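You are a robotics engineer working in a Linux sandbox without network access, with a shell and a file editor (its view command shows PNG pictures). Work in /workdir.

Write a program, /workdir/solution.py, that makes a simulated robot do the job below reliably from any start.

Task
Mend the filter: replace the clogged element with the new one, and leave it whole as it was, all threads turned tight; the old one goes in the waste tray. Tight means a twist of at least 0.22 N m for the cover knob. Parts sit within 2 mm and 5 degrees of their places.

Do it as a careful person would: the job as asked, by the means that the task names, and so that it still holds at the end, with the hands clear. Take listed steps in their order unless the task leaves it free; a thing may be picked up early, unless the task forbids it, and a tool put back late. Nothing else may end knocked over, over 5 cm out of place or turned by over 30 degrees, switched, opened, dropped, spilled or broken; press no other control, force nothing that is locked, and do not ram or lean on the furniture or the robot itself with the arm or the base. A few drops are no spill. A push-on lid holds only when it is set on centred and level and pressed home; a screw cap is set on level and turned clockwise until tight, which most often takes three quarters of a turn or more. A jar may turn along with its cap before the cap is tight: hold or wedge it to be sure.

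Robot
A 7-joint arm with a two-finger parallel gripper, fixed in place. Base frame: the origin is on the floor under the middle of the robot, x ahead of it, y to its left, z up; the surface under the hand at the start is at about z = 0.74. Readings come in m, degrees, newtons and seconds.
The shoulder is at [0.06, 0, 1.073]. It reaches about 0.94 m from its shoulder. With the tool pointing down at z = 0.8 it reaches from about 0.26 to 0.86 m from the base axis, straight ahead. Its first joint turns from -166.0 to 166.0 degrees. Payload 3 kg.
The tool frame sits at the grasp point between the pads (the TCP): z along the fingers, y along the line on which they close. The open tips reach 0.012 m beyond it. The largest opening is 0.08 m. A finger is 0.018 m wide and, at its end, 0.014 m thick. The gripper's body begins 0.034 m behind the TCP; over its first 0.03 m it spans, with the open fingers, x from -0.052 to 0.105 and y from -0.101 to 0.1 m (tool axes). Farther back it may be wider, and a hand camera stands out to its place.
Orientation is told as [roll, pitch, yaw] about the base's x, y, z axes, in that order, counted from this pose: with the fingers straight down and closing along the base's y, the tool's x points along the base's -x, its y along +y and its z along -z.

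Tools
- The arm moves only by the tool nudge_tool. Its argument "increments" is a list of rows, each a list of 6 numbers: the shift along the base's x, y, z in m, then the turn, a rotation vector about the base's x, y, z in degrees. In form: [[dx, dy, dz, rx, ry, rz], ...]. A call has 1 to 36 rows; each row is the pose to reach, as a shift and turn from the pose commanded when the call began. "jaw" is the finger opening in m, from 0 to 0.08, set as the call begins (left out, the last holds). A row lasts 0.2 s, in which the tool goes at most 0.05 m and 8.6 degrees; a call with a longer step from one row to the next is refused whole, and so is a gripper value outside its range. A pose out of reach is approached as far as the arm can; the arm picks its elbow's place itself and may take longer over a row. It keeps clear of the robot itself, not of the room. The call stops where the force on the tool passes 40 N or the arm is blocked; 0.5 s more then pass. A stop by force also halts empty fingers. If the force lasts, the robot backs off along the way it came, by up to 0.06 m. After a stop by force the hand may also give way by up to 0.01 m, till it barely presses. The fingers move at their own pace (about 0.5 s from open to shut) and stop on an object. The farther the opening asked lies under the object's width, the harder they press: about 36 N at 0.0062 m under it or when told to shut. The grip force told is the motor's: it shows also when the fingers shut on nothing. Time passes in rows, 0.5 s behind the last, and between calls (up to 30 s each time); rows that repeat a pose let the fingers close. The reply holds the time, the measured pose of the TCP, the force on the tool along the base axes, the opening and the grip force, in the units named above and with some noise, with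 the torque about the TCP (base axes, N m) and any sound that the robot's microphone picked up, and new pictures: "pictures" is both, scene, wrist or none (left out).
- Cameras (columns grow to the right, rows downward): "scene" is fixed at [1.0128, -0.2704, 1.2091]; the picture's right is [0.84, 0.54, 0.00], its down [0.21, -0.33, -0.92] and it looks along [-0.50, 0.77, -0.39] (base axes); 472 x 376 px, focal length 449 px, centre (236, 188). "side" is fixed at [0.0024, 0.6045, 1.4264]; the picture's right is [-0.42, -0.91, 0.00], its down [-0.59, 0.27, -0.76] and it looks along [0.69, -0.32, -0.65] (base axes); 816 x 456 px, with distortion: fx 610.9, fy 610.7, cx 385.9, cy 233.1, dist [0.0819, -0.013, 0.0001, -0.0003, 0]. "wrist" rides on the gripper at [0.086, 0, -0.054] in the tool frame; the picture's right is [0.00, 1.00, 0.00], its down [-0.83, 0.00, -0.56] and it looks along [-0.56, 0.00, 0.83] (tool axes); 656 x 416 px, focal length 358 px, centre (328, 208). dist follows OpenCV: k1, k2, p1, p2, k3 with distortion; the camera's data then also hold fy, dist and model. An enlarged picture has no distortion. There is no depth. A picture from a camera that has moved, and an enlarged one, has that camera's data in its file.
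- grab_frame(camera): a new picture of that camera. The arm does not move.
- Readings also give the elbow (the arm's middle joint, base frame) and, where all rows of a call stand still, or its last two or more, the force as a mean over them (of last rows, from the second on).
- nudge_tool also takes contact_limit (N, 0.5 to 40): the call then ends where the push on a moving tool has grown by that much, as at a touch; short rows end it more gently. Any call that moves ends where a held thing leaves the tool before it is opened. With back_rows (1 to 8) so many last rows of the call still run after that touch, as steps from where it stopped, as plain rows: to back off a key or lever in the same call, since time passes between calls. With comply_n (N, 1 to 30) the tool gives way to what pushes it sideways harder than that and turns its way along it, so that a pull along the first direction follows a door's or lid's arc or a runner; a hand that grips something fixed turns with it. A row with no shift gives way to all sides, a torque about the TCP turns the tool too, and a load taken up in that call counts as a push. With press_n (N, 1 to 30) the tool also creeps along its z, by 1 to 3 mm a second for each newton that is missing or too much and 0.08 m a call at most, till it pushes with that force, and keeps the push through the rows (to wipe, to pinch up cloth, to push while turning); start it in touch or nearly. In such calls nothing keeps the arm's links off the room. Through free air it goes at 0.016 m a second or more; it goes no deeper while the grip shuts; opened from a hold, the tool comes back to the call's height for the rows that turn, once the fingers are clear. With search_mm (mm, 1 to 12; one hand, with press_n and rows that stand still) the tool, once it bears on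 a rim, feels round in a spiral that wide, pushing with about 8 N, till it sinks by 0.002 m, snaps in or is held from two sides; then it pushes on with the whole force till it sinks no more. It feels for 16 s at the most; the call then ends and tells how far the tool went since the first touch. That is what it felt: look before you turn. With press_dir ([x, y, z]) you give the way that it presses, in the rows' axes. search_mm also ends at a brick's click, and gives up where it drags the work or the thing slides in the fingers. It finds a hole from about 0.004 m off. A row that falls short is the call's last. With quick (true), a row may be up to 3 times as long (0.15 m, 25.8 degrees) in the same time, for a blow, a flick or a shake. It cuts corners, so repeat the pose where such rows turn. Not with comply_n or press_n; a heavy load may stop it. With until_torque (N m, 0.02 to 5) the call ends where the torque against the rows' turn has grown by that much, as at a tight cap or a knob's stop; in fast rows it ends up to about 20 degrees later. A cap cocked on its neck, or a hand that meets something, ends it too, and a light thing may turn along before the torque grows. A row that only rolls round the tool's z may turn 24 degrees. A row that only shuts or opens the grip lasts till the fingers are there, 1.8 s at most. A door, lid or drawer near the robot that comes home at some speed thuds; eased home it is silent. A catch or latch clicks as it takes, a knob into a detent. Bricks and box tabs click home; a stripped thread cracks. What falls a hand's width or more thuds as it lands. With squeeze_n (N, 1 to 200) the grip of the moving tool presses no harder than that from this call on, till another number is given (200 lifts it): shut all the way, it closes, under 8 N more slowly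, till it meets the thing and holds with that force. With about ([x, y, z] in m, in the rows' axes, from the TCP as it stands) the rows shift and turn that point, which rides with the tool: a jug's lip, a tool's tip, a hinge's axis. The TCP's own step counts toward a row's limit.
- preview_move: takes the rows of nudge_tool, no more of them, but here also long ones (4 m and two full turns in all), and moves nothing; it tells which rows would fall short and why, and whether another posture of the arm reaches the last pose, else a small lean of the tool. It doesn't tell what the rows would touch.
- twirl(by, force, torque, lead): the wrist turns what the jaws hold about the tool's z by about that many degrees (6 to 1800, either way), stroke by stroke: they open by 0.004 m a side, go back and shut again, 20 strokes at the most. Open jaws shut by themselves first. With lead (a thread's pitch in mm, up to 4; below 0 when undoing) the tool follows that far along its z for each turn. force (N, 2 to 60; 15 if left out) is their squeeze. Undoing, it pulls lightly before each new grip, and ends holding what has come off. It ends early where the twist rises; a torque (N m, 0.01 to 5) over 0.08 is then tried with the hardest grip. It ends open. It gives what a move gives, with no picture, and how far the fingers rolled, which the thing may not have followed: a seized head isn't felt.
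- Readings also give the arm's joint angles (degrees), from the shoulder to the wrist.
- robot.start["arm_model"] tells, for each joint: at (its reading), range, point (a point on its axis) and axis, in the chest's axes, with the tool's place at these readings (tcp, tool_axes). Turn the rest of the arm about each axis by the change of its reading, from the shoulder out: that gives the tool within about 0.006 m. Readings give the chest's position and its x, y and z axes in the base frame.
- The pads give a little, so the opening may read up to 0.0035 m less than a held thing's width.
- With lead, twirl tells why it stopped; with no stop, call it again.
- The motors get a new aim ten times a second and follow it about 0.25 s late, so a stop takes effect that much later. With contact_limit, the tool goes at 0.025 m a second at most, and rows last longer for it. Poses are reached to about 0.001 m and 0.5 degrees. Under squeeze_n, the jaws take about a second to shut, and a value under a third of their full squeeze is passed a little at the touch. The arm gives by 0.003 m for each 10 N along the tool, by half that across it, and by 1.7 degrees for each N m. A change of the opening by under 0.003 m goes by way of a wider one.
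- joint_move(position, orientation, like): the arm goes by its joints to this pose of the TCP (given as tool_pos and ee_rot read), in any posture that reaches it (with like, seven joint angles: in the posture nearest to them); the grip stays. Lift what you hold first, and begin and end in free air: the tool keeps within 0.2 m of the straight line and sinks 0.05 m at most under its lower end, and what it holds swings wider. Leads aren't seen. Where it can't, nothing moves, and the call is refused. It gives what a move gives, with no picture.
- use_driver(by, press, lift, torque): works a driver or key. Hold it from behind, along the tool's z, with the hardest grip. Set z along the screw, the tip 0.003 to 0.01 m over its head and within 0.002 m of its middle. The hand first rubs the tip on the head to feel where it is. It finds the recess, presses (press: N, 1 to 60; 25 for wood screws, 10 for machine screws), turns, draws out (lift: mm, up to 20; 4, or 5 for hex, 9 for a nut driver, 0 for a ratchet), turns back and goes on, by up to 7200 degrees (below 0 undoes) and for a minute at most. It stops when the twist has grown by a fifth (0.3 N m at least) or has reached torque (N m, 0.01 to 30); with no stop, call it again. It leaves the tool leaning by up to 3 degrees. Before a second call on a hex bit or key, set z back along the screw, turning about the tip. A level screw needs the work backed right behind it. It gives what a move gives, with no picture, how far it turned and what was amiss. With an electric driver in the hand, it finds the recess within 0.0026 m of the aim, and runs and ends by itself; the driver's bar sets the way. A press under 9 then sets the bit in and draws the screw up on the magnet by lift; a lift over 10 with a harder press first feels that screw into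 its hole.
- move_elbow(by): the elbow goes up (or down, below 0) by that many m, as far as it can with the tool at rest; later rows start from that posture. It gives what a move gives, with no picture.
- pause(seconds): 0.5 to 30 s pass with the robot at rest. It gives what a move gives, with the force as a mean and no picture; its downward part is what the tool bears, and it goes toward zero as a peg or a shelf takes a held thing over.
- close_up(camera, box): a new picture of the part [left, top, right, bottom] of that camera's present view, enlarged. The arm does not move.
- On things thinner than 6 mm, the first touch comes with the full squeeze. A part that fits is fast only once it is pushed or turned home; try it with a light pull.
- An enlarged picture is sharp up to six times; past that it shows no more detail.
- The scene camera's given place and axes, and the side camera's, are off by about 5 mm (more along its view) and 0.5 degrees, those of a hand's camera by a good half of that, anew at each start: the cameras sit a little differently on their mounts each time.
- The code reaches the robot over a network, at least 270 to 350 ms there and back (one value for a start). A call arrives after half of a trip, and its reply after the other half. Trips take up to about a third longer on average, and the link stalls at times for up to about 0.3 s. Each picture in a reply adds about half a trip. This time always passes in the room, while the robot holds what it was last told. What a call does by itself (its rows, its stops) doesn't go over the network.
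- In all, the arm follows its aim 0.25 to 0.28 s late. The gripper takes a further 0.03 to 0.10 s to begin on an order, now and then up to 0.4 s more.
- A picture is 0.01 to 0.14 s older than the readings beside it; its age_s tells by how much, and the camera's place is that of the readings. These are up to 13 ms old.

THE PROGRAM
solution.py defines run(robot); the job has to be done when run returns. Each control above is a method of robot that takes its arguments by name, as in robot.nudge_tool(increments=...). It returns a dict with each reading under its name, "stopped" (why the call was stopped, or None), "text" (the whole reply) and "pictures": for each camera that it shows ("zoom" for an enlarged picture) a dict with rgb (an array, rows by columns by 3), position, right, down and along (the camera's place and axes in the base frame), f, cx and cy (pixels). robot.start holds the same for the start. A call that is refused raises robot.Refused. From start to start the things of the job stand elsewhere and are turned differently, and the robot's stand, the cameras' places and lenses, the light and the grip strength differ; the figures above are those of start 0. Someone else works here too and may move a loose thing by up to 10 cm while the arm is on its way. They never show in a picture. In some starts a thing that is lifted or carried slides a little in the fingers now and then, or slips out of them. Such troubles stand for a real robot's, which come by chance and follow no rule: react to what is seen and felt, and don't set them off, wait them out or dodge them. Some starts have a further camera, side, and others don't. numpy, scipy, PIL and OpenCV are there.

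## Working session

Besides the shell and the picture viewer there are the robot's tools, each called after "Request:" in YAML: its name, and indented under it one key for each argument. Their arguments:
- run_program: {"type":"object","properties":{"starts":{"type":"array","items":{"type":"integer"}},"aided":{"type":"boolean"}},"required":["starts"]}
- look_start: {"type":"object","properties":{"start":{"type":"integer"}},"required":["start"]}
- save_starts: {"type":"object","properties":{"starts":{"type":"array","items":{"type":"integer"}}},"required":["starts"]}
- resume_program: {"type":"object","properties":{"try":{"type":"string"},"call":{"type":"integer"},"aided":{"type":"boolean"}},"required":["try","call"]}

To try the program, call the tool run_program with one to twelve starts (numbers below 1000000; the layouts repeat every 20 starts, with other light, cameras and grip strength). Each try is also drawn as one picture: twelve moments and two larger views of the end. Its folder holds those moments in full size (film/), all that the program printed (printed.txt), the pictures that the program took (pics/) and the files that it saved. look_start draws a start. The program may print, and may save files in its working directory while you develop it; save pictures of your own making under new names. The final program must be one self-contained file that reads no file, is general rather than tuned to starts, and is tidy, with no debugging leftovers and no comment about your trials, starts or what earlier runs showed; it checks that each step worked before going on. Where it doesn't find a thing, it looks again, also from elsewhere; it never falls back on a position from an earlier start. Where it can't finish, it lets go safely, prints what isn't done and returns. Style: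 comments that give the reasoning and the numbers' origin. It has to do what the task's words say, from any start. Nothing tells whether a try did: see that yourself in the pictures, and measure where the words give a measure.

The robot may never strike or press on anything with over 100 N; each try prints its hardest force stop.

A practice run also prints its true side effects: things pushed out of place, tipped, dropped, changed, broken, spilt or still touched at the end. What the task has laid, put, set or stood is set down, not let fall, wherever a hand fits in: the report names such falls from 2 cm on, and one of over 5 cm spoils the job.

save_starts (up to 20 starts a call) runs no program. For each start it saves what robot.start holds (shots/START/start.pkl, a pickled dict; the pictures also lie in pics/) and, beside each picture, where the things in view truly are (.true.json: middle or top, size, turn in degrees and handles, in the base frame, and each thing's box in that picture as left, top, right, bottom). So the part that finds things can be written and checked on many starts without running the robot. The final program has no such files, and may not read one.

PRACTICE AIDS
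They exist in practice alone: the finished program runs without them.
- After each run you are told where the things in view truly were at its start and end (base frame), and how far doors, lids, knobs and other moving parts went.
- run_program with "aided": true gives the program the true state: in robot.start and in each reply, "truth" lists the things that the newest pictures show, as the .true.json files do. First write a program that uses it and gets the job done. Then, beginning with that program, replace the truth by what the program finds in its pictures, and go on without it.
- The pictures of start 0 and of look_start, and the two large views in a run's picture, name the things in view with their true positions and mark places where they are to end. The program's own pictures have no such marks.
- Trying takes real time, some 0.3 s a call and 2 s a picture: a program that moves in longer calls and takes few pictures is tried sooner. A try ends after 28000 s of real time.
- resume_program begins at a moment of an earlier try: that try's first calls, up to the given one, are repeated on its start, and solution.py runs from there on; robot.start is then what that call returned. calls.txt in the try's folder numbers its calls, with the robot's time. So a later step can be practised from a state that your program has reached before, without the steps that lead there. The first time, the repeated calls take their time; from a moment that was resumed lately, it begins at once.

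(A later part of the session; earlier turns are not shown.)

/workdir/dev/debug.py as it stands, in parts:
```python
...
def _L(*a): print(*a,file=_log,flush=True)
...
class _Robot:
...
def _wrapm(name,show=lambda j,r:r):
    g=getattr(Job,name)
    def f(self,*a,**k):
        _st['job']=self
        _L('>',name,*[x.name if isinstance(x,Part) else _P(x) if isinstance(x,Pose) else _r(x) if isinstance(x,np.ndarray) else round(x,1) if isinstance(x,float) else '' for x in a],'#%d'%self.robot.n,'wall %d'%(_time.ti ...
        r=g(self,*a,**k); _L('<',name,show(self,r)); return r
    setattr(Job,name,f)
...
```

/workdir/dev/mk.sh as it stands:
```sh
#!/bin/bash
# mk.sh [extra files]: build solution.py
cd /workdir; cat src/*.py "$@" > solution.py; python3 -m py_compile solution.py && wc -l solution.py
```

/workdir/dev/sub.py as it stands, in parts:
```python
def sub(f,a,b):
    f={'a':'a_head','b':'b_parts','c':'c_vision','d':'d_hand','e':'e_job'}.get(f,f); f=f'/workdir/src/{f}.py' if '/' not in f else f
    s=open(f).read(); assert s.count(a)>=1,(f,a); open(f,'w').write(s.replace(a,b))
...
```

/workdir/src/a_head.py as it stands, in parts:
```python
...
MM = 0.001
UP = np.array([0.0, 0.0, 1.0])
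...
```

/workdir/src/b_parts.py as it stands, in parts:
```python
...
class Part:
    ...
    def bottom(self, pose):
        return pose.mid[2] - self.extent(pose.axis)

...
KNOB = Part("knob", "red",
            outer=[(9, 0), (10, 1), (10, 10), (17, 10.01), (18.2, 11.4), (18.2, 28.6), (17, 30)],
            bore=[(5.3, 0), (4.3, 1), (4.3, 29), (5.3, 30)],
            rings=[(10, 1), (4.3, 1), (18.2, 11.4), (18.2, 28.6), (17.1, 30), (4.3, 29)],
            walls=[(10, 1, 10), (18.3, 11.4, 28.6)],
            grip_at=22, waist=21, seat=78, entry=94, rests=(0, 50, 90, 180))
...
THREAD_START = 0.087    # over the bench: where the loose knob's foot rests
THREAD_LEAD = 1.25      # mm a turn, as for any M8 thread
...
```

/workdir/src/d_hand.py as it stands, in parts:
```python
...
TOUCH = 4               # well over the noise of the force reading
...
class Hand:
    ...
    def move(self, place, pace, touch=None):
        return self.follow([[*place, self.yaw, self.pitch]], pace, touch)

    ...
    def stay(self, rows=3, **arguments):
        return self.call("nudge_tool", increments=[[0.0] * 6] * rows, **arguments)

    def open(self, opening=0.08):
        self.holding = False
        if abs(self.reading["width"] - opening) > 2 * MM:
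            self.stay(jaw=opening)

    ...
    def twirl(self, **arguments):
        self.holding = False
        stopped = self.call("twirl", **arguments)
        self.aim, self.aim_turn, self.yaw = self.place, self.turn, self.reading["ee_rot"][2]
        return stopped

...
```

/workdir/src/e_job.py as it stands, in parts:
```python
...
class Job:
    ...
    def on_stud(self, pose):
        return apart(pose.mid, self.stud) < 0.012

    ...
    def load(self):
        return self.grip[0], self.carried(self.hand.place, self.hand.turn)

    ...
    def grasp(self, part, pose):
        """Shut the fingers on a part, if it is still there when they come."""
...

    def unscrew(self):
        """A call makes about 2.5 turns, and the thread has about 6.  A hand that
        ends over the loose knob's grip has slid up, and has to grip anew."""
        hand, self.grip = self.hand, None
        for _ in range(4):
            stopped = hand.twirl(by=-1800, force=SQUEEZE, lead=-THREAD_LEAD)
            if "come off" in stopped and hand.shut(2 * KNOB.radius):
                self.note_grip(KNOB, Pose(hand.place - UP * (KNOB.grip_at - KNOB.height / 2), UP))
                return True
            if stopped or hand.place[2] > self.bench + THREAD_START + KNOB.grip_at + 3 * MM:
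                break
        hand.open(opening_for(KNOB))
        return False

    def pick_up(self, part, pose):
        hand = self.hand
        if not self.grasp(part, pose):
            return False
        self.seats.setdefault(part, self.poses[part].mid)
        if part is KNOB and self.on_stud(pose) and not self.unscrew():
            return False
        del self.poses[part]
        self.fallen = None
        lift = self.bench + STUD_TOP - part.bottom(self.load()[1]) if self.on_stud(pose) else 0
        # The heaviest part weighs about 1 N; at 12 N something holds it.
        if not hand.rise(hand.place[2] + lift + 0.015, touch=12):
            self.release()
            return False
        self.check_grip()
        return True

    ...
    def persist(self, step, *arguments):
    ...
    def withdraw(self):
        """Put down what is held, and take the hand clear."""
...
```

```bash
cd /workdir; for d in runs/024* runs/025* runs/026* runs/027*; do echo "== $d"; cut -c1-420 $d/log.txt | head -4; done 2>/dev/null | head -150
```

```text
== runs/024_start0
== runs/024_start10
== runs/024_start11
== runs/024_start12
== runs/024_start2
== runs/024_start3
== runs/024_start4
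== runs/024_start5
== runs/024_start6
== runs/024_start7
== runs/024_start8
== runs/024_start9
== runs/025_start13
== runs/025_start14
== runs/025_start15
== runs/025_start16
== runs/025_start17
== runs/025_start18
== runs/025_start19
== runs/025_start26
== runs/025_start35
== runs/025_start37
== runs/025_start41
== runs/025_start42
== runs/026_start0
twirl the twist at the wrist rose to the torque asked for 21
roll 36.2 ('', []) 37
roll 36.0 ('', []) 39
roll 36.1 ('stopped in row 2: the force on the tool passed its', []) 39
== runs/026_start10
twirl the twist at the wrist rose to the torque asked for 22
roll 42.8 ('', []) 39
roll 42.3 ('', []) 43
roll 41.9 ('', []) 45
== runs/026_start13
twirl the twist at the wrist rose to the torque asked for 24
roll 34.3 ('', []) 34
roll 33.9 ('', []) 36
roll 33.9 ('', []) 38
== runs/026_start16
twirl the twist at the wrist rose to the torque asked for 22
roll 27.8 ('', []) 33
roll 28.0 ('', []) 36
roll 28.3 ('', []) 38
== runs/026_start19
twirl the twist at the wrist rose to the torque asked for 21
roll 28.7 ('', []) 33
roll 29.3 ('', []) 35
roll 29.1 ('stopped in row 4: the force on the tool passed its', []) 36
== runs/026_start2
twirl the twist at the wrist rose to the torque asked for 21
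roll 37.3 ('', []) 34
roll 36.8 ('', []) 37
roll 37.0 ('', []) 38
== runs/026_start3
twirl the twist at the wrist rose to the torque asked for 21
roll 30.2 ('', []) 33
roll 29.6 ('', []) 38
roll 30.0 ('', []) 38
== runs/026_start35
twirl the twist at the wrist rose to the torque asked for 22
roll 36.1 ('', []) 36
roll 36.1 ('', []) 40
roll 35.9 ('', []) 41
== runs/026_start41
twirl the twist at the wrist rose to the torque asked for 20
roll 30.2 ('', []) 38
roll 30.3 ('', []) 41
roll 30.1 ('', []) 42
== runs/026_start6
twirl the twist at the wrist rose to the torque asked for 22
roll 38.9 ('', []) 41
roll 38.8 ('stopped in row 2: the force on the tool passed its', []) 41
roll 38.8 ('', []) 44
== runs/026_start7
twirl the twist at the wrist rose to the torque asked for 21
roll 29.1 ('stopped in row 3: the force on the tool passed its', []) 28
roll 29.6 ('', []) 35
roll 30.0 ('', []) 37
== runs/026_start8
twirl the twist at the wrist rose to the torque asked for 22
roll 42.4 ('', []) 40
roll 42.0 ('stopped in row 2: the force on the tool passed its', []) 40
roll 42.2 ('', []) 43
== runs/027_start0
twirl the twist at the wrist rose to the torque asked for 22
36.0 [(8, '', 33), (8, '', 37), (8, '', 37), (12, '', 39), (12, '', 40), (12, '', 40), (16, '', 42), (16, '', 42), (16, '', 44)]
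[(2, 0.04), (1, -0.17), (2, -0.09), (3, 0.03), (1, -0.11), (2, -0.03), (4, 0.08), (40, 0.28)] 0.19 44
== runs/027_start15
twirl the twist at the wrist rose to the torque asked for 22
31.9 [(8, '', 30), (8, '', 35), (8, '', 35), (12, '', 36), (12, '', 37), (12, '', 38), (16, '', 40), (16, '', 40), (16, '', 41)]
[(2, 0.02), (2, -0.12), (1, -0.07), (1, -0.1), (1, -0.27), (23, 0.18), (40, 0.23), (5, 0.09), (37, 0.19), (40, 0.2), (9, 0.12), (28, 0.18), (4, 0.07), (4, 0.08), (7, 0.12), (1, -0.06), (3, 0.01), (1, -0.06), (1, -0.16), (1, -0.15), (2, -0.13), (8, 0.12), (40, 0.32)] 0.22 44
== runs/027_start16
twirl the twist at the wrist rose to the torque asked for 21
28.0 [(8, '', 31), (8, '', 32), (8, '', 33), (12, '', 34), (12, '', 35), (12, '', 36), (16, '', 38), (16, '', 38), (16, '', 39)]
[(4, 0.06), (1, -0.07), (1, -0.07), (2, -0.14), (4, 0.09), (40, 0.26)] 0.18 40
== runs/027_start19
twirl the twist at the wrist rose to the torque asked for 21
28.7 [(8, '', 30), (8, '', 32), (8, '', 33), (12, 'STOP', 33), (12, '', 34), (12, '', 35), (16, '', 36), (16, '', 37), (16, '', 39)]
[(2, -0.05), (1, -0.05), (2, -0.1), (1, -0.15), (12, 0.15), (40, 0.24), (16, 0.17), (16, 0.16), (12, 0.15), (5, 0.07), (8, 0.13), (5, 0.09), (6, 0.11), (4, 0.08), (2, -0.01), (2, 0.03), (3, 0.03), (3, 0.01), (2, 0.0), (2, -0.02), (14, 0.15), (40, 0.23), (40, 0.2), (17, 0.17), (8, 0.13), (3, 0.04), (7, 0.13), (5, 0.1), (1, -0.06), (6, 0.12), (3, 0.05), (3, -0.03), (2, 0.01), (2, -0.09), (1, -0.09), (3, 0.02), (40, 0.2
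== runs/027_start3
twirl the twist at the wrist rose to the torque asked for 21
29.8 [(8, '', 30), (8, '', 33), (8, '', 34), (12, '', 36), (12, '', 37), (12, '', 38), (16, '', 40), (16, 'STOP', 40), (16, '', 40)]
[(2, 0.01), (2, -0.01), (1, -0.11), (2, 0.01), (19, 0.17), (40, 0.24), (40, 0.31)] 0.12 40
== runs/027_start41
twirl the twist at the wrist rose to the torque asked for 20
29.7 [(8, '', 29), (8, '', 34), (8, '', 35), (12, '', 36), (12, '', 37), (12, '', 37), (16, '', 38), (16, '', 39), (16, '', 40)]
[(2, -0.01), (1, -0.07), (1, -0.16), (1, -0.16), (6, 0.1), (40, 0.21), (40, 0.23), (16, 0.16), (5, 0.09), (4, 0.08), (3, -0.01), (13, 0.15), (3, 0.02), (4, 0.04), (5, 0.06), (1, -0.07), (3, -0.02), (2, 0.01), (2, -0.11), (1, -0.06), (6, 0.1), (40, 0.27)] 0.12 42
== runs/027_start6
twirl the twist at the wrist rose to the torque asked for 23
38.6 [(8, '', 39), (8, '', 39), (8, '', 39), (12, '', 41), (12, '', 42), (12, 'STOP', 42), (16, 'STOP', 42), (16, '', 44), (16, 'STOP', 44)]
[(3, -0.02), (3, 0.03), (2, -0.11), (2, 0.04), (2, -0.07), (1, -0.06), (4, 0.03), (40, 0.26)] 0.16 44
== runs/027_start7
twirl the twist at the wrist rose to the torque asked for 22
30.3 [(8, '', 31), (8, '', 34), (8, '', 34), (12, '', 35), (12, '', 36), (12, '', 37), (16, '', 39), (16, '', 39), (16, '', 40)]
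[(2, 0.01), (1, -0.09), (2, -0.11), (2, -0.05), (15, 0.16), (40, 0.25)] 0.11 40
== runs/027_start8
twirl the twist at the wrist rose to the torque asked for 22
33.4 [(8, '', 32), (8, '', 36), (8, '', 36), (12, '', 37), (12, '', 38), (12, '', 38), (16, '', 40), (16, 'STOP', 40), (16, '', 41)]
[(4, 0.03), (2, -0.0), (1, -0.08), (1, -0.08), (1, -0.16), (8, 0.12), (40, 0.27)] 0.13 42
== runs/027_start9
twirl the twist at the wrist rose to the torque asked for 22
29.6 [(8, '', 34), (8, '', 34), (8, 'STOP', 35), (12, '', 35), (12, '', 37), (12, '', 38), (16, '', 40), (16, '', 40), (16, '', 40)]
[(3, 0.06), (1, -0.05), (2, -0.03), (2, -0.12), (2, -0.1), (8, 0.12), (40, 0.22), (4, 0.09), (35, 0.19), (16, 0.16), (7, 0.09), (4, 0.04), (3, 0.07), (4, 0.08), (3, 0.05), (5, 0.04), (1, -0.11), (1, -0.1), (2, -0.06), (2, -0.04), (5, 0.08), (3, 0.07), (25, 0.18), (40, 0.23), (14, 0.16), (6, 0.12), (4, 0.09), (7, 0.13), (9, 0.13), (1, -0.11), (3, 0.03), (2, -0.06), (2, 0.04), (1, -0.06), (1, -0.28), (1, -0.26), (10, 0
```

```bash
cd /workdir; for s in 60113 60118 60120 60121; do echo "== $s"; awk 'NF>4' runs/045_start$s/calls.txt | cut -c1-200 | head; grep -n -E "twirl" runs/045_start$s/calls.txt | tr '\n' ';'; echo; grep -m1 pause runs/045_start$s/calls.txt; done; echo; for d in runs/044*; do grep -n -E "force on the tool|^> (tighten|run_down|held_twist|fit|discard|put_aside)" $d/log.txt | awk '/^[0-9]+:>/{step=$2} /force on the tool/{print FILENAME, step}' | sort | uniq -c | sed "s|^|$d |"; done
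```

```text
== 60113
38:38 138.0 s twirl;39:39 200.7 s twirl;40:40 246.4 s twirl;204:204 587.4 s twirl;205:205 652.2 s twirl;206:206 696.5 s twirl;
254 787.8 s pause
== 60118
41:41 143.9 s twirl;42:42 206.2 s twirl;43:43 252.4 s twirl;212:212 600.2 s twirl;213:213 663.6 s twirl;214:214 699.7 s twirl;
262 796.6 s pause
== 60120
33:33 130.9 s twirl;34:34 194.0 s twirl;35:35 264.4 s twirl;36:36 273.4 s twirl;60:60 390.6 s twirl;74:74 491.1 s twirl;88:88 545.0 s twirl;102:102 580.9 s twirl;115:115 641.9 s twirl;282:282 990.0 s twirl;283:283 1053.1 s twirl;284:284 1089.1 s twirl;
333 1188.3 s pause
== 60121
39:39 138.9 s twirl;40:40 201.1 s twirl;41:41 246.8 s twirl;224:224 630.3 s twirl;225:225 695.0 s twirl;226:226 731.2 s twirl;
274 831.8 s pause

runs/044_start50100       1 - discard
runs/044_start50100       2 - fit
runs/044_start50100       2 - put_aside
runs/044_start50100       1 - tighten
runs/044_start50101       1 - discard
runs/044_start50101       3 - fit
runs/044_start50101       2 - put_aside
runs/044_start50102       1 - discard
runs/044_start50102       1 - fit
runs/044_start50102       2 - put_aside
runs/044_start50103       1 - discard
runs/044_start50103       3 - fit
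runs/044_start50103       2 - put_aside
runs/044_start50103       1 - tighten
runs/044_start50104       1 - discard
runs/044_start50104       2 - fit
runs/044_start50104       2 - put_aside
runs/044_start50104       2 - tighten
runs/044_start50105       1 - discard
runs/044_start50105       2 - fit
runs/044_start50105       2 - put_aside
runs/044_start50105       4 - tighten
runs/044_start50106       1 - discard
runs/044_start50106       3 - fit
runs/044_start50106       2 - put_aside
runs/044_start50106       2 - tighten
runs/044_start50107       1 - discard
runs/044_start50107       3 - fit
runs/044_start50107       2 - put_aside
runs/044_start50107       2 - tighten
runs/044_start50108       1 - discard
runs/044_start50108       3 - fit
runs/044_start50108       2 - put_aside
runs/044_start50109       1 - discard
runs/044_start50109       3 - fit
runs/044_start50109       2 - put_aside
runs/044_start50110       1 - discard
runs/044_start50110       3 - fit
runs/044_start50110       2 - put_aside
runs/044_start50111       1 - discard
runs/044_start50111       3 - fit
runs/044_start50111       2 - put_aside
```

View /workdir/runs/045_start60123/film.png

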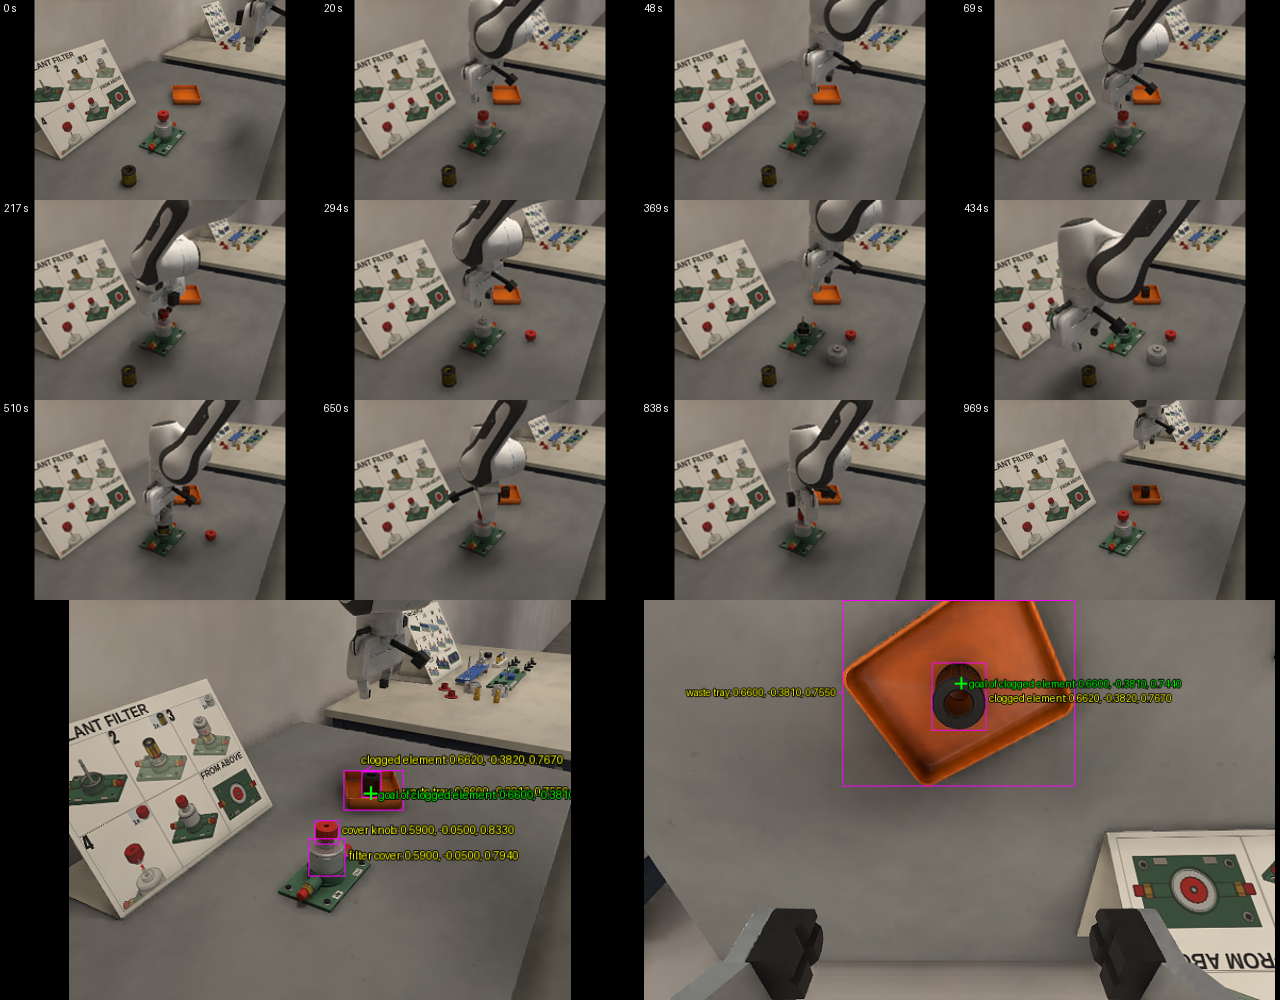

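```bash
cd /workdir; dev/mk.sh dev/debug.py; sed -n 30,125p runs/045_start60120/calls.txt | tr '\n' ';'
```

```text
1429 solution.py
30 59.8 s grab_frame;31 62.7 s nudge_tool;32 63.0 s grab_frame;33 130.9 s twirl;34 194.0 s twirl;35 264.4 s twirl;36 273.4 s twirl;37 275.3 s nudge_tool;38 276.9 s nudge_tool;39 277.3 s grab_frame;40 278.6 s preview_move;41 279.8 s nudge_tool;42 281.8 s nudge_tool;43 283.1 s nudge_tool;44 288.0 s nudge_tool;45 292.7 s nudge_tool;46 293.8 s move_elbow;47 294.1 s grab_frame;48 298.2 s nudge_tool;49 299.6 s move_elbow;50 299.9 s grab_frame;51 304.0 s nudge_tool;52 304.3 s grab_frame;53 306.7 s nudge_tool;54 308.1 s nudge_tool;55 309.8 s nudge_tool;56 311.3 s nudge_tool;57 311.6 s grab_frame;58 314.6 s nudge_tool;59 314.9 s grab_frame;60 390.6 s twirl;61 392.1 s nudge_tool;62 393.6 s nudge_tool;63 398.6 s nudge_tool;64 403.2 s nudge_tool;65 404.4 s move_elbow;66 404.7 s grab_frame;67 407.1 s nudge_tool;68 408.6 s nudge_tool;69 410.2 s nudge_tool;70 411.6 s nudge_tool;71 412.0 s grab_frame;72 414.9 s nudge_tool;73 415.4 s grab_frame;74 491.1 s twirl;75 492.6 s nudge_tool;76 494.1 s nudge_tool;77 499.1 s nudge_tool;78 504.1 s nudge_tool;79 505.2 s move_elbow;80 505.6 s grab_frame;81 508.0 s nudge_tool;82 509.5 s nudge_tool;83 511.1 s nudge_tool;84 512.6 s nudge_tool;85 512.9 s grab_frame;86 515.8 s nudge_tool;87 516.2 s grab_frame;88 545.0 s twirl;89 546.6 s nudge_tool;90 548.1 s nudge_tool;91 553.3 s nudge_tool;92 554.5 s move_elbow;93 554.8 s grab_frame;94 557.2 s nudge_tool;95 558.7 s nudge_tool;96 560.5 s nudge_tool;97 561.9 s nudge_tool;98 562.2 s grab_frame;99 563.8 s nudge_tool;100 566.3 s nudge_tool;101 566.7 s grab_frame;102 580.9 s twirl;103 582.6 s nudge_tool;104 584.1 s nudge_tool;105 589.3 s nudge_tool;106 590.4 s move_elbow;107 590.8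 s grab_frame;108 593.2 s nudge_tool;109 594.6 s nudge_tool;110 596.3 s nudge_tool;111 597.7 s nudge_tool;112 598.1 s grab_frame;113 601.0 s nudge_tool;114 601.4 s grab_frame;115 641.9 s twirl;116 643.7 s nudge_tool;117 645.2 s nudge_tool;118 645.5 s grab_frame;119 646.5 s preview_move;120 647.8 s nudge_tool;121 650.9 s nudge_tool;122 651.2 s grab_frame;123 653.4 s nudge_tool;124 653.8 s grab_frame;125 656.8 s nudge_tool;
```

Request:
run_program:
  starts: [60120]
  aided: true

```text
start 60120: the program ran to its end; ended at 1129 s after 469 calls; force stops 0; side effects: none; picture: runs/046_start60120/film.png
truly, at the start (base frame, m): new element middle [0.515, 0.569, 0.763], turned -135.0 degrees; filter cover middle [0.559, 0.417, 0.794], turned -45.0 degrees; cover knob middle [0.559, 0.417, 0.833], turned -45.0 degrees; waste tray inside top [0.696, 0.263, 0.744], turned -63.0 degrees
truly, at the end (base frame, m): new element middle [0.559, 0.417, 0.777], turned -135.0 degrees; filter cover middle [0.559, 0.417, 0.794], turned -41.0 degrees; cover knob middle [0.559, 0.417, 0.833], turned -69.0 degrees; clogged element middle [0.696, 0.265, 0.767], turned -69.0 degrees; waste tray inside top [0.696, 0.263, 0.744], turned -63.0 degrees; waste tray middle [0.696, 0.263, 0.755], turned -63.0 degrees; filter leaflet middle [0.854, 0.537, 0.873], turned -43.0 degrees
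Done: find the filter, the new element and the tray.
The knob slipped out of the fingers; looking for it.
Done: undo the knob.
Done: take the cover off.
Done: put the clogged element in the tray.
Done: fit the new element.
The cover slipped out of the fingers; looking for it.
Done: fit the cover.
Done: screw the knob on.
The knob holds 0.24 N m.
Done: turn the knob tight.
Done: see that the clogged element is still in the tray.
```

```bash
cd /workdir; ls runs/045_start60120/pics | head -60; cat dev/dump.py; cat dev/mont.py; grep -n -E "twirl|unscrew|slip" runs/046_start60120/log.txt | cut -c1-330 | head -30
```

```text
000_scene.json
000_scene.png
000_side.json
000_side.png
000_wrist.json
000_wrist.png
003_wrist.json
003_wrist.png
006_wrist.json
006_wrist.png
010_wrist.json
010_wrist.png
014_wrist.json
014_wrist.png
017_wrist.json
017_wrist.png
019_wrist.json
019_wrist.png
023_wrist.json
023_wrist.png
026_wrist.json
026_wrist.png
028_wrist.json
028_wrist.png
031_wrist.json
031_wrist.png
038_wrist.json
038_wrist.png
041_wrist.json
041_wrist.png
051_wrist.json
051_wrist.png
061_wrist.json
061_wrist.png
064_wrist.json
064_wrist.png
066_wrist.json
066_wrist.png
072_wrist.json
072_wrist.png
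074_wrist.json
074_wrist.png
082_wrist.json
082_wrist.png
088_wrist.json
088_wrist.png
090_wrist.json
090_wrist.png
098_wrist.json
098_wrist.png
103_wrist.json
103_wrist.png
105_wrist.json
105_wrist.png
112_wrist.json
112_wrist.png
117_wrist.json
117_wrist.png
120_wrist.json
120_wrist.png
import sys,pickle,cv2,os
os.makedirs('/tmp/d/pics',exist_ok=True)
for f in sys.argv[1:]:
    z=f.endswith(':z'); f=f.replace(':z','')
    d=pickle.load(open(f,'rb')); o='/tmp/d/pics/'+os.path.basename(f)[:-4]+('z' if z else '')+'.png'
    cv2.imwrite(o,d['zoom' if z else 'pic']['rgb'][:,:,::-1]); print(o)
import sys,cv2,numpy as np
out=sys.argv[1]; nc=int(sys.argv[2]); sc=float(sys.argv[3]); fs=sys.argv[4:]
ims=[]
for f in fs:
    i=cv2.imread(f); i=cv2.resize(i,None,fx=sc,fy=sc,interpolation=cv2.INTER_AREA) if sc!=1 else i
    cv2.putText(i,'/'.join(f.replace('/pics','').split('/')[-2:])[:-4],(3,12),0,0.4,(0,255,255),1); ims.append(i)
H=max(i.shape[0] for i in ims);W=max(i.shape[1] for i in ims)
o=np.zeros((H*((len(ims)+nc-1)//nc),W*nc,3),np.uint8)
for k,i in enumerate(ims): o[H*(k//nc):H*(k//nc)+i.shape[0],W*(k%nc):W*(k%nc)+i.shape[1]]=i
cv2.imwrite(out,o)
54:> unscrew #33 wall 60
55:   #34 twirl 0 {'by': -1800, 'force': 30, 'lead': -1.25} 131.6 [558.7, 417.4, 843.3] [-0.3, -0.6, -105.0] F [0.2, 0.2, 0.0] w 0.0546  ['fingers rolled: -930.0'] [-1, 48, 47, 101, -44, 52, -189]
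56:   #35 twirl 0 {'by': -1800, 'force': 30, 'lead': -1.25} 194.1 [558.7, 417.1, 847.2] [1.0, -0.7, -104.5] F [-0.5, -1.0, 0.3] w 0.0545  ['fingers rolled: -720.0'] [-1, 47, 47, 102, -44, 52, -189]
57:   #36 twirl 0 {'by': -1800, 'force': 30, 'lead': -1.25} 253.7 [557.8, 418.3, 857.1] [0.2, -0.5, -103.9] F [-0.5, 0.2, -0.8] w 0.0353 it has come off its thread and is still held ['fingers rolled: -720.0'] [-2, 46, 48, 102, -43, 53, -191]
59:< unscrew True
409:   #291 twirl 0 {'by': 1800, 'force': 20, 'lead': 1.25, 'torque': 0.35} 761.7 [558.4, 417.6, 845.7] [0.9, 0.5, -85.4] F [0.1, 0.9, 0.1] w 0.0546  ['fingers rolled: 1030.0'] [51, 35, -12, 105, 10, 40, 119]
410:   #292 twirl 0 {'by': 1800, 'force': 20, 'lead': 1.25, 'torque': 0.35} 825.0 [558.7, 416.7, 842.5] [0.2, -0.1, -86.3] F [0.2, 0.7, -0.1] w 0.0546  ['fingers rolled: 900.0'] [52, 36, -13, 104, 11, 41, 119]
411:   #293 twirl 0 {'by': 1800, 'force': 20, 'lead': 1.25, 'torque': 0.35} 861.5 [558.3, 416.7, 841.8] [0.0, -0.5, 58.6] F [0.7, -0.2, 0.3] w 0.054 the twist at the wrist rose to the torque asked for ['fingers rolled: 259.0'] [26, 36, 15, 104, -13, 41, -11]
```

```bash
cd /workdir; cat > solution.py <<'E'
def run(robot):
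    print(robot.start["text"][:700])
    for cam in ("scene", "wrist"):
        for t in robot.grab_frame(camera=cam).get("truth", []):
            if "knob" in t["name"]:
                print(t); return
E
P=runs/045_start60120/pics; python3 dev/mont.py /tmp/m.png 4 0.55 $P/038_wrist.png $P/041_wrist.png $P/051_wrist.png $P/061_wrist.png $P/064_wrist.png $P/066_wrist.png $P/072_wrist.png $P/074_wrist.png $P/082_wrist.png $P/088_wrist.png $P/090_wrist.png $P/098_wrist.png $P/103_wrist.png $P/105_wrist.png $P/112_wrist.png $P/117_wrist.png
```

```text
(no output)
```

Request:
resume_program:
  try: "045_start60120"
  call: 36
  aided: true

```text
start 60120: the program ran to its end; ended at 300 s after 1 calls; force stops 0; side effects: filter knob is still touched; picture: runs/047_start60120/film.png
truly, at the start (base frame, m): new element middle [0.515, 0.569, 0.763], turned -135.0 degrees; filter cover middle [0.559, 0.417, 0.794], turned -45.0 degrees; cover knob middle [0.559, 0.417, 0.833], turned -45.0 degrees; waste tray inside top [0.696, 0.263, 0.744], turned -63.0 degrees
truly, at the end (base frame, m): new element middle [0.515, 0.569, 0.763], turned -135.0 degrees; filter cover middle [0.559, 0.417, 0.794], turned -45.0 degrees; cover knob middle [0.558, 0.418, 0.845], turned 143.0 degrees; waste tray inside top [0.696, 0.263, 0.744], turned -63.0 degrees; waste tray middle [0.696, 0.263, 0.755], turned -63.0 degrees; filter leaflet middle [0.854, 0.537, 0.873], turned -43.0 degrees
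clock: 298.9
tool_pos: [0.5585, 0.4181, 0.8612]
ee_rot: [-0.1, 0.5, 96.1]
wrist_force: [-0.2, -0.5, -0.3]
ft_torque: [-0.01, 0.02, 0.0]
width: 0.0341
gripper_force: 28.6
joint angles: [20.4, 35.2, 21.6, 103.6, -18.2, 44.9, -44.6]
elbow: [0.2778, 0.1144, 1.2877]
chest position: [0.0001, 0.0, 1.0729]
chest axes: [[1.0, 0.0, 0.0], [0.0, 1.0, 0.0], [0.0, 0.0, 1.0]]
fingers rolled: -383.0
strokes: 6
stopped: it has come off its thread and is still held
{'name': 'cover knob', 'centre': [0.558, 0.418, 0.845], 'size': [0.036, 0.036, 0.03], 'yaw': 143.0, 'tilt': 0, 'foot_top_z': [0.83, 0.861]}
```

Request:
resume_program:
  try: "045_start60120"
  call: 60
  aided: true

```text
start 60120: the program ran to its end; ended at 347 s after 1 calls; force stops 0; side effects: none; picture: runs/048_start60120/film.png
truly, at the start (base frame, m): new element middle [0.515, 0.569, 0.763], turned -135.0 degrees; filter cover middle [0.559, 0.417, 0.794], turned -45.0 degrees; cover knob middle [0.559, 0.417, 0.833], turned -45.0 degrees; waste tray inside top [0.696, 0.263, 0.744], turned -63.0 degrees
truly, at the end (base frame, m): new element middle [0.515, 0.569, 0.763], turned -135.0 degrees; filter cover middle [0.559, 0.417, 0.794], turned -45.0 degrees; cover knob middle [0.559, 0.417, 0.84], turned 143.0 degrees; waste tray inside top [0.696, 0.263, 0.744], turned -63.0 degrees; waste tray middle [0.696, 0.263, 0.755], turned -63.0 degrees; filter leaflet middle [0.854, 0.537, 0.873], turned -43.0 degrees
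clock: 346.0
tool_pos: [0.5573, 0.4183, 0.8805]
ee_rot: [0.5, -0.6, -116.8]
wrist_force: [-0.2, -0.5, 0.1]
mean force: [-0.06, 0.1, 0.01]
ft_torque: [-0.03, -0.03, -0.02]
width: 0.0
gripper_force: 28.8
joint angles: [99.8, 83.8, -87.3, 98.3, 83.4, 86.3, 118.6]
elbow: [0.0902, 0.3237, 1.1011]
chest position: [0.0001, 0.0, 1.0729]
chest axes: [[1.0, 0.0, 0.0], [0.0, 1.0, 0.0], [0.0, 0.0, 1.0]]
fingers rolled: 0.0
strokes: 0
stopped: the jaws are shut, and hold nothing
{'name': 'cover knob', 'centre': [0.559, 0.417, 0.84], 'size': [0.036, 0.036, 0.03], 'yaw': 143.0, 'tilt': 0, 'foot_top_z': [0.825, 0.855]}
```

Request:
resume_program:
  try: "045_start60120"
  call: 74
  aided: true

```text
start 60120: the program ran to its end; ended at 437 s after 1 calls; force stops 0; side effects: none; picture: runs/049_start60120/film.png
truly, at the start (base frame, m): new element middle [0.515, 0.569, 0.763], turned -135.0 degrees; filter cover middle [0.559, 0.417, 0.794], turned -45.0 degrees; cover knob middle [0.559, 0.417, 0.833], turned -45.0 degrees; waste tray inside top [0.696, 0.263, 0.744], turned -63.0 degrees
truly, at the end (base frame, m): new element middle [0.515, 0.569, 0.763], turned -135.0 degrees; filter cover middle [0.558, 0.417, 0.794], turned -92.0 degrees; cover knob middle [0.559, 0.417, 0.84], turned 143.0 degrees; waste tray inside top [0.696, 0.263, 0.744], turned -63.0 degrees; waste tray middle [0.696, 0.263, 0.755], turned -63.0 degrees; filter leaflet middle [0.854, 0.537, 0.873], turned -43.0 degrees
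clock: 435.9
tool_pos: [0.5582, 0.4176, 0.826]
ee_rot: [1.0, -0.7, -166.0]
wrist_force: [-0.2, -0.5, 0.1]
mean force: [-0.07, 0.08, -0.04]
ft_torque: [-0.03, -0.03, -0.02]
width: 0.0426
gripper_force: 0.0
joint angles: [28.2, 37.8, 12.8, 102.9, -12.7, 41.8, -145.9]
elbow: [0.2802, 0.1377, 1.2711]
chest position: [0.0001, 0.0, 1.0729]
chest axes: [[1.0, 0.0, 0.0], [0.0, 1.0, 0.0], [0.0, 0.0, 1.0]]
fingers rolled: -1030.0
strokes: 6
{'name': 'cover knob', 'centre': [0.559, 0.417, 0.84], 'size': [0.036, 0.036, 0.03], 'yaw': 143.0, 'tilt': 0, 'foot_top_z': [0.825, 0.855]}
```

Request:
resume_program:
  try: "045_start60120"
  call: 88
  aided: true

```text
start 60120: the program ran to its end; ended at 472 s after 1 calls; force stops 0; side effects: filter bell is still touched; picture: runs/050_start60120/film.png
truly, at the start (base frame, m): new element middle [0.515, 0.569, 0.763], turned -135.0 degrees; filter cover middle [0.559, 0.417, 0.794], turned -45.0 degrees; cover knob middle [0.559, 0.417, 0.833], turned -45.0 degrees; waste tray inside top [0.696, 0.263, 0.744], turned -63.0 degrees
truly, at the end (base frame, m): new element middle [0.515, 0.569, 0.763], turned -135.0 degrees; filter cover middle [0.559, 0.417, 0.8], turned -158.0 degrees; cover knob middle [0.559, 0.417, 0.84], turned 143.0 degrees; waste tray inside top [0.696, 0.263, 0.744], turned -63.0 degrees; waste tray middle [0.696, 0.263, 0.755], turned -63.0 degrees; filter leaflet middle [0.854, 0.537, 0.873], turned -43.0 degrees
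clock: 471.4
tool_pos: [0.5591, 0.4183, 0.8287]
ee_rot: [1.1, 0.6, -101.7]
wrist_force: [-0.6, -0.3, -0.9]
ft_torque: [-0.01, 0.03, 0.0]
width: 0.0273
gripper_force: 28.4
joint angles: [2.7, 46.1, 41.6, 102.4, -41.6, 46.6, -193.2]
elbow: [0.3268, 0.0674, 1.2487]
chest position: [0.0001, 0.0, 1.0729]
chest axes: [[1.0, 0.0, 0.0], [0.0, 1.0, 0.0], [0.0, 0.0, 1.0]]
fingers rolled: -290.0
strokes: 2
stopped: it has come off its thread and is still held
{'name': 'cover knob', 'centre': [0.559, 0.417, 0.84], 'size': [0.036, 0.036, 0.03], 'yaw': 143.0, 'tilt': 0, 'foot_top_z': [0.825, 0.855]}
```

Request:
resume_program:
  try: "045_start60120"
  call: 102
  aided: true

```text
start 60120: the program ran to its end; ended at 563 s after 1 calls; force stops 0; side effects: none; picture: runs/051_start60120/film.png
truly, at the start (base frame, m): new element middle [0.515, 0.569, 0.763], turned -135.0 degrees; filter cover middle [0.559, 0.417, 0.794], turned -45.0 degrees; cover knob middle [0.559, 0.417, 0.833], turned -45.0 degrees; waste tray inside top [0.696, 0.263, 0.744], turned -63.0 degrees
truly, at the end (base frame, m): new element middle [0.515, 0.569, 0.763], turned -135.0 degrees; filter cover middle [0.559, 0.417, 0.794], turned -55.0 degrees; cover knob middle [0.559, 0.417, 0.84], turned 143.0 degrees; waste tray inside top [0.696, 0.263, 0.744], turned -63.0 degrees; waste tray middle [0.696, 0.263, 0.755], turned -63.0 degrees; filter leaflet middle [0.854, 0.537, 0.873], turned -43.0 degrees
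clock: 562.1
tool_pos: [0.5585, 0.418, 0.8277]
ee_rot: [0.7, -0.6, -100.4]
wrist_force: [-0.2, -0.5, 0.1]
mean force: [-0.07, 0.1, -0.12]
ft_torque: [-0.03, -0.03, -0.02]
width: 0.0426
gripper_force: 0.0
joint angles: [1.6, 47.6, 43.5, 101.3, -43.5, 49.3, -193.7]
elbow: [0.3342, 0.0637, 1.2401]
chest position: [0.0001, 0.0, 1.0729]
chest axes: [[1.0, 0.0, 0.0], [0.0, 1.0, 0.0], [0.0, 0.0, 1.0]]
fingers rolled: -830.0
strokes: 6
{'name': 'cover knob', 'centre': [0.559, 0.417, 0.84], 'size': [0.036, 0.036, 0.03], 'yaw': 143.0, 'tilt': 0, 'foot_top_z': [0.825, 0.855]}
```

View /tmp/m.png

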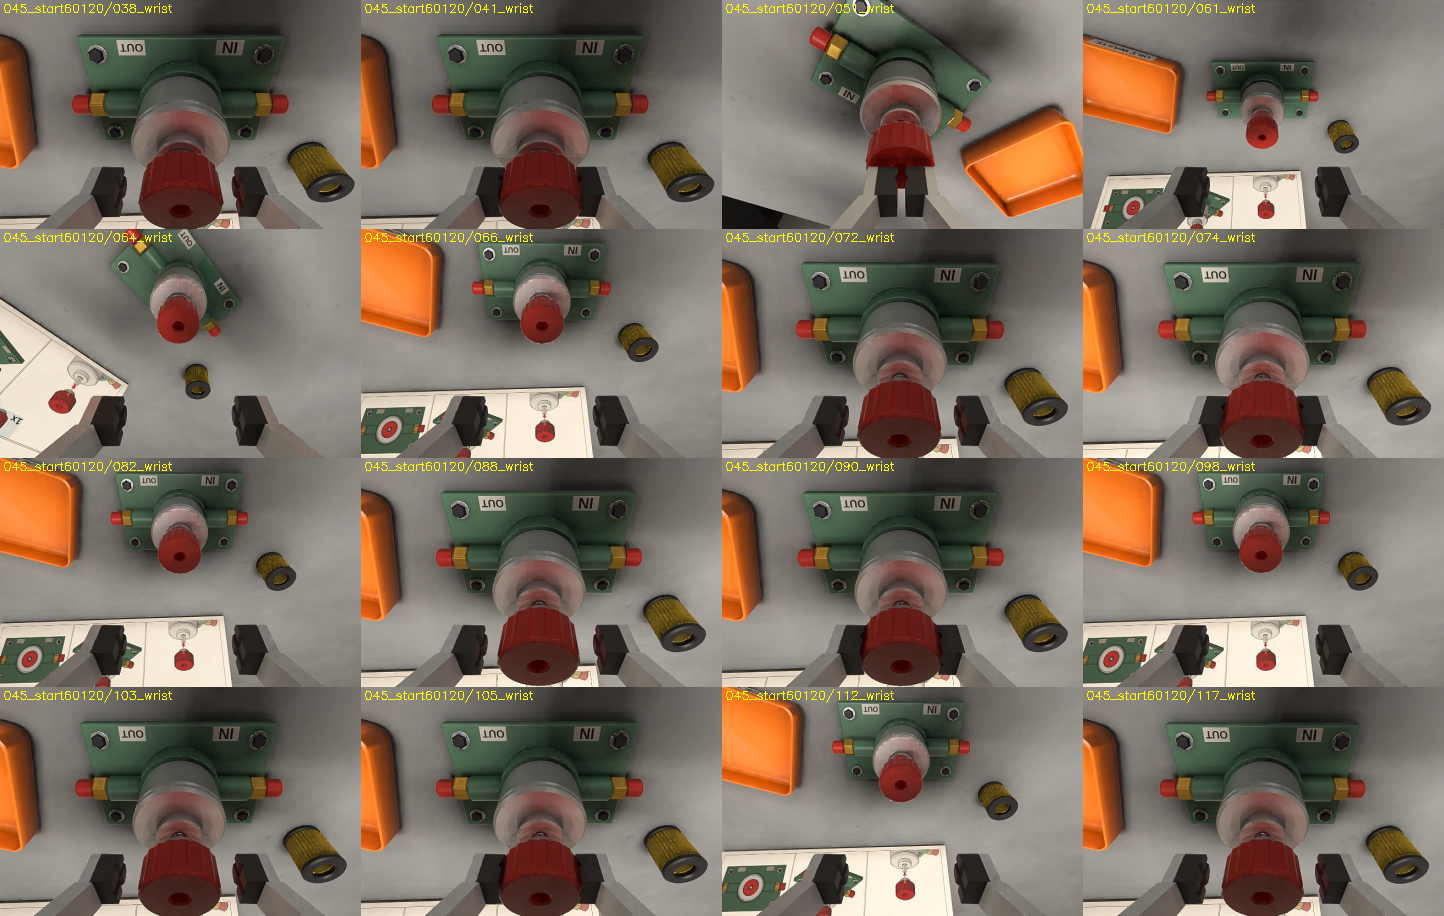

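```bash
cd /workdir; for d in runs/028* runs/029* runs/032* runs/033* runs/034* runs/044* runs/046*; do f=$d/log.txt; [ -f $f ] || continue; n=$(grep -c "^> unscrew" $f); t=$(grep -c "'by': -1800" $f); [ $n -gt 1 -o $t -gt 3 ] && { echo "== $d unscrew $n twirls $t"; grep -E "'by': -1800|^< unscrew" $f | sed -E "s/\{[^}]*\}//; s/F \[[^]]*\]//; s/\[-?[0-9]+, -?[0-9]+, -?[0-9]+, -?[0-9]+.*//" | cut -c1-190; }; done
```

```text
== runs/028_start106 unscrew 1 twirls 4
   #37 twirl 0  134.7 [589.4, -150.5, 843.8] [0.4, 0.1, -149.3]  w 0.0545  ['fingers rolled: -930.0'] 
   #38 twirl 0  197.4 [590.2, -150.0, 846.6] [0.0, 0.0, -148.9]  w 0.0545  ['fingers rolled: -720.0'] 
   #39 twirl 0  268.2 [590.2, -149.0, 849.8] [-0.2, -0.2, 53.9]  w 0.0549  ['fingers rolled: -623.0'] 
   #40 twirl 0  277.1 [589.1, -149.7, 854.8] [0.0, 0.5, -145.9]  w 0.0348 it has come off its thread and is still held ['fingers rolled: -160.0'] 
< unscrew True
== runs/029_start23 unscrew 1 twirls 4
   #40 twirl 0  138.3 [589.8, -50.2, 843.8] [0.3, 0.0, 170.6]  w 0.0545  ['fingers rolled: -890.0'] 
   #41 twirl 0  200.8 [589.9, -50.0, 846.6] [0.0, 0.3, 171.1]  w 0.0545  ['fingers rolled: -720.0'] 
   #42 twirl 0  263.5 [590.3, -49.2, 849.5] [-0.7, 0.3, 171.2]  w 0.0547  ['fingers rolled: -720.0'] 
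   #43 twirl 0  324.5 [589.6, -50.0, 856.6] [0.5, -0.2, -12.4]  w 0.0346 it has come off its thread and is still held ['fingers rolled: -359.0'] 
< unscrew True
== runs/029_start30 unscrew 1 twirls 7
   #32 twirl 0  129.9 [488.8, 487.9, 842.1] [0.7, 0.0, -94.5]  w 0.0549  ['fingers rolled: -940.0'] 
   #33 twirl 0  192.3 [488.2, 487.6, 845.3] [-0.2, 0.6, -93.4]  w 0.0549  ['fingers rolled: -720.0'] 
   #34 twirl 0  262.9 [487.8, 487.9, 848.7] [0.1, -0.9, 108.5]  w 0.0544  ['fingers rolled: -622.0'] 
   #35 twirl 0  337.2 [487.8, 486.3, 859.5] [-0.2, 1.1, -88.3]  w 0.0528  ['fingers rolled: -881.0'] 
   #36 twirl 0  408.4 [488.1, 488.4, 863.8] [0.0, 1.6, -91.0]  w 0.0535  ['fingers rolled: -721.0'] 
   #37 twirl 0  461.0 [488.2, 486.9, 865.0] [-0.7, -1.5, 123.7]  w 0.0528 it turns too hard, or the strokes slip, at about 0.64 N m ['fingers rolled: -260.0'] 
   #38 twirl 0  489.9 [468.7, 468.7, 861.6] [-1.6, -0.4, -149.5]  w 0.0 the grip shut on nothing ['fingers rolled: -102.0'] 
== runs/032_start38 unscrew 2 twirls 4
   #31 twirl 0  127.2 [523.3, 382.2, 842.5] [-0.6, -0.4, -94.4]  w 0.0546  ['fingers rolled: -940.0'] 
   #32 twirl 0  202.4 [523.4, 382.3, 846.2] [0.1, -0.5, -93.5]  w 0.0546  ['fingers rolled: -900.0'] 
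   #33 twirl 0  233.6 [522.9, 382.0, 853.5] [0.3, -0.2, -93.6]  w 0.0356 it has come off its thread and is still held ['fingers rolled: -360.0'] 
< unscrew True
   #54 twirl 0  312.3 [522.9, 382.9, 854.9] [0.3, -0.2, -92.4]  w 0.0344 it has come off its thread and is still held ['fingers rolled: -402.0'] 
< unscrew True
== runs/034_start325 unscrew 1 twirls 4
   #39 twirl 0  144.6 [590.0, -150.1, 843.1] [0.5, -0.6, -150.1]  w 0.0544  ['fingers rolled: -930.0'] 
   #40 twirl 0  207.8 [589.6, -150.2, 845.8] [0.2, -0.2, -148.7]  w 0.0544  ['fingers rolled: -720.0'] 
   #41 twirl 0  279.4 [590.0, -150.4, 848.0] [0.3, 0.8, 110.0]  w 0.0551  ['fingers rolled: -599.0'] 
   #42 twirl 0  309.6 [594.4, -148.1, 853.5] [0.4, -0.2, -149.5]  w 0.0347 it has come off its thread and is still held ['fingers rolled: -281.0'] 
< unscrew True
== runs/034_start326 unscrew 1 twirls 4
   #36 twirl 0  130.9 [589.8, -149.9, 843.4] [0.6, -0.5, -148.9]  w 0.0545  ['fingers rolled: -930.0'] 
   #37 twirl 0  193.2 [590.2, -150.0, 845.9] [-0.1, 0.2, -148.1]  w 0.0545  ['fingers rolled: -720.0'] 
   #38 twirl 0  255.6 [590.1, -149.5, 848.6] [0.1, -0.5, -147.9]  w 0.0545  ['fingers rolled: -720.0'] 
   #39 twirl 0  287.2 [589.2, -149.9, 853.7] [0.2, -0.6, -147.8]  w 0.0359 it has come off its thread and is still held ['fingers rolled: -360.0'] 
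< unscrew True
```

```bash
cd /workdir; cat dev/inject.py; python3 - <<'E'
import json
for n in (38,41,51,72,74,88,90,103,105,117,120):
    try:
        j=json.load(open(f'runs/045_start60120/pics/{n:03d}_wrist.json')); print(n,j.get('position'),j.get('clock'))
    except Exception as e: print(n,e)
E
ls runs/045_start60120/pics | sed -n 60,90p | tr '\n' ' '
```

```text
# ======================= development only: lets go of the load now and then
import random as _rnd
_call0 = Hand.call
_inj = dict(n=0, rng=None)
def _call(self, control, **k):
    if _inj['rng'] is None:
        _inj['rng'] = _rnd.Random(int(self.robot.start['pictures']['wrist']['rgb'].sum()))
    rng = _inj['rng']; job = _st['job']
    if (control == 'nudge_tool' and self.holding and job and job.grip and set(k) == {'increments'}
            and len(k['increments']) > 4 and _inj['n'] < 3 and rng.random() < 0.35):
        _inj['n'] += 1
        rows = np.array(k['increments']); i = rng.randrange(1, len(rows) - 1)
        self.robot.nudge_tool(increments=rows[:i].tolist())
        w = self.reading['width']
        self.robot.nudge_tool(increments=(rows[i:i + 3] - rows[i - 1]).tolist(), jaw=min(0.08, w + 0.01))
        self.reading = self.robot.nudge_tool(increments=[[0.0] * 6] * 3, jaw=0)
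        _L('INJECTED drop of', job.grip[0].name, 'row', i, 'of', len(rows))
        self.aim, self.aim_turn = self.place, self.turn
        _, self.pitch, self.yaw = self.reading['ee_rot']
        t = [t for t in self.robot.grab_frame(camera='scene').get('truth', []) if t['name'] == _names[job.grip[0]]]
        _L('  now', t and (_r(t[0]['centre']), t[0]['tilt']))
        raise Dropped
    return _call0(self, control, **k)
Hand.call = _call
38 [0.4986, 0.3558, 0.8936] None
41 [0.4982, 0.3563, 0.8937] None
51 [0.5769, 0.5027, 0.9238] None
72 [0.4982, 0.357, 0.9015] None
74 [0.4984, 0.3568, 0.901] None
88 [0.4976, 0.3566, 0.9029] None
90 [0.498, 0.3562, 0.9029] None
103 [0.4983, 0.3559, 0.9017] None
105 [0.4982, 0.356, 0.9018] None
117 [0.4975, 0.3553, 0.9027] None
120 [0.4989, 0.3568, 0.9018] None
120_wrist.png 127_wrist.json 127_wrist.png 132_wrist.json 132_wrist.png 134_wrist.json 134_wrist.png 139_wrist.json 139_wrist.png 143_wrist.json 143_wrist.png 145_wrist.json 145_wrist.png 147_wrist.json 147_wrist.png 153_wrist.json 153_wrist.png 157_wrist.json 157_wrist.png 163_wrist.json 163_wrist.png 165_wrist.json 165_wrist.png 167_wrist.json 167_wrist.png 171_wrist.json 171_wrist.png 173_wrist.json 173_wrist.png 175_wrist.json 175_wrist.png 
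```

```bash
cd /workdir; cat dev/sub.py; python3 - <<'E'
import sys; sys.path.insert(0,'dev')
from sub import *
sub('e','''    def unscrew(self):
''','''    def knob_is_loose(self):
        """Near the thread's start the gripped knob may be free already, and
        twirling a free knob can go on for long.  A light pull tells."""
        high = KNOB.bottom(self.load()[1]) > self.bench + THREAD_START - 3 * MM
        return high and self.hand.move(self.hand.aim + 6 * MM * UP, pace=0.002, touch=TOUCH)

    def unscrew(self):
''')
sub('e','''if part is KNOB and self.on_stud(pose) and not self.unscrew():''','''if part is KNOB and self.on_stud(pose) and not (self.knob_is_loose() or self.unscrew()):''')
E
cat > dev/loose.py <<'E'


# ======================= development only: knob loose / partly threaded
_wrapm('knob_is_loose')
def run(robot):
    job = Job(_Robot(robot)); hand = job.hand
    job.persist(job.prepare); job.persist(job.put_aside, KNOB)
    for by in (0, 200, 600):
        _L('=== CASE', by)
        job.persist(job.fit, KNOB)
        if by and job.grasp(KNOB, job.poses[KNOB]):
            hand.stay(press_n=TOUCH); job.grip = None
            hand.twirl(by=by, force=20, lead=THREAD_LEAD); hand.open()
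        job.persist(job.put_aside, KNOB)
        print('case', by, 'ok', _st['clock'])
    job.withdraw()
E
dev/mk.sh dev/debug.py dev/loose.py
```

```text
def sub(f,a,b):
    f={'a':'a_head','b':'b_parts','c':'c_vision','d':'d_hand','e':'e_job'}.get(f,f); f=f'/workdir/src/{f}.py' if '/' not in f else f
    s=open(f).read(); assert s.count(a)>=1,(f,a); open(f,'w').write(s.replace(a,b))
def between(f,a,b,new):
    f={'a':'a_head','b':'b_parts','c':'c_vision','d':'d_hand','e':'e_job'}.get(f,f); f=f'/workdir/src/{f}.py' if '/' not in f else f
    s=open(f).read(); i=s.index(a); j=s.index(b,i+1) if b else len(s); open(f,'w').write(s[:i]+new+s[j:])
1451 solution.py
```

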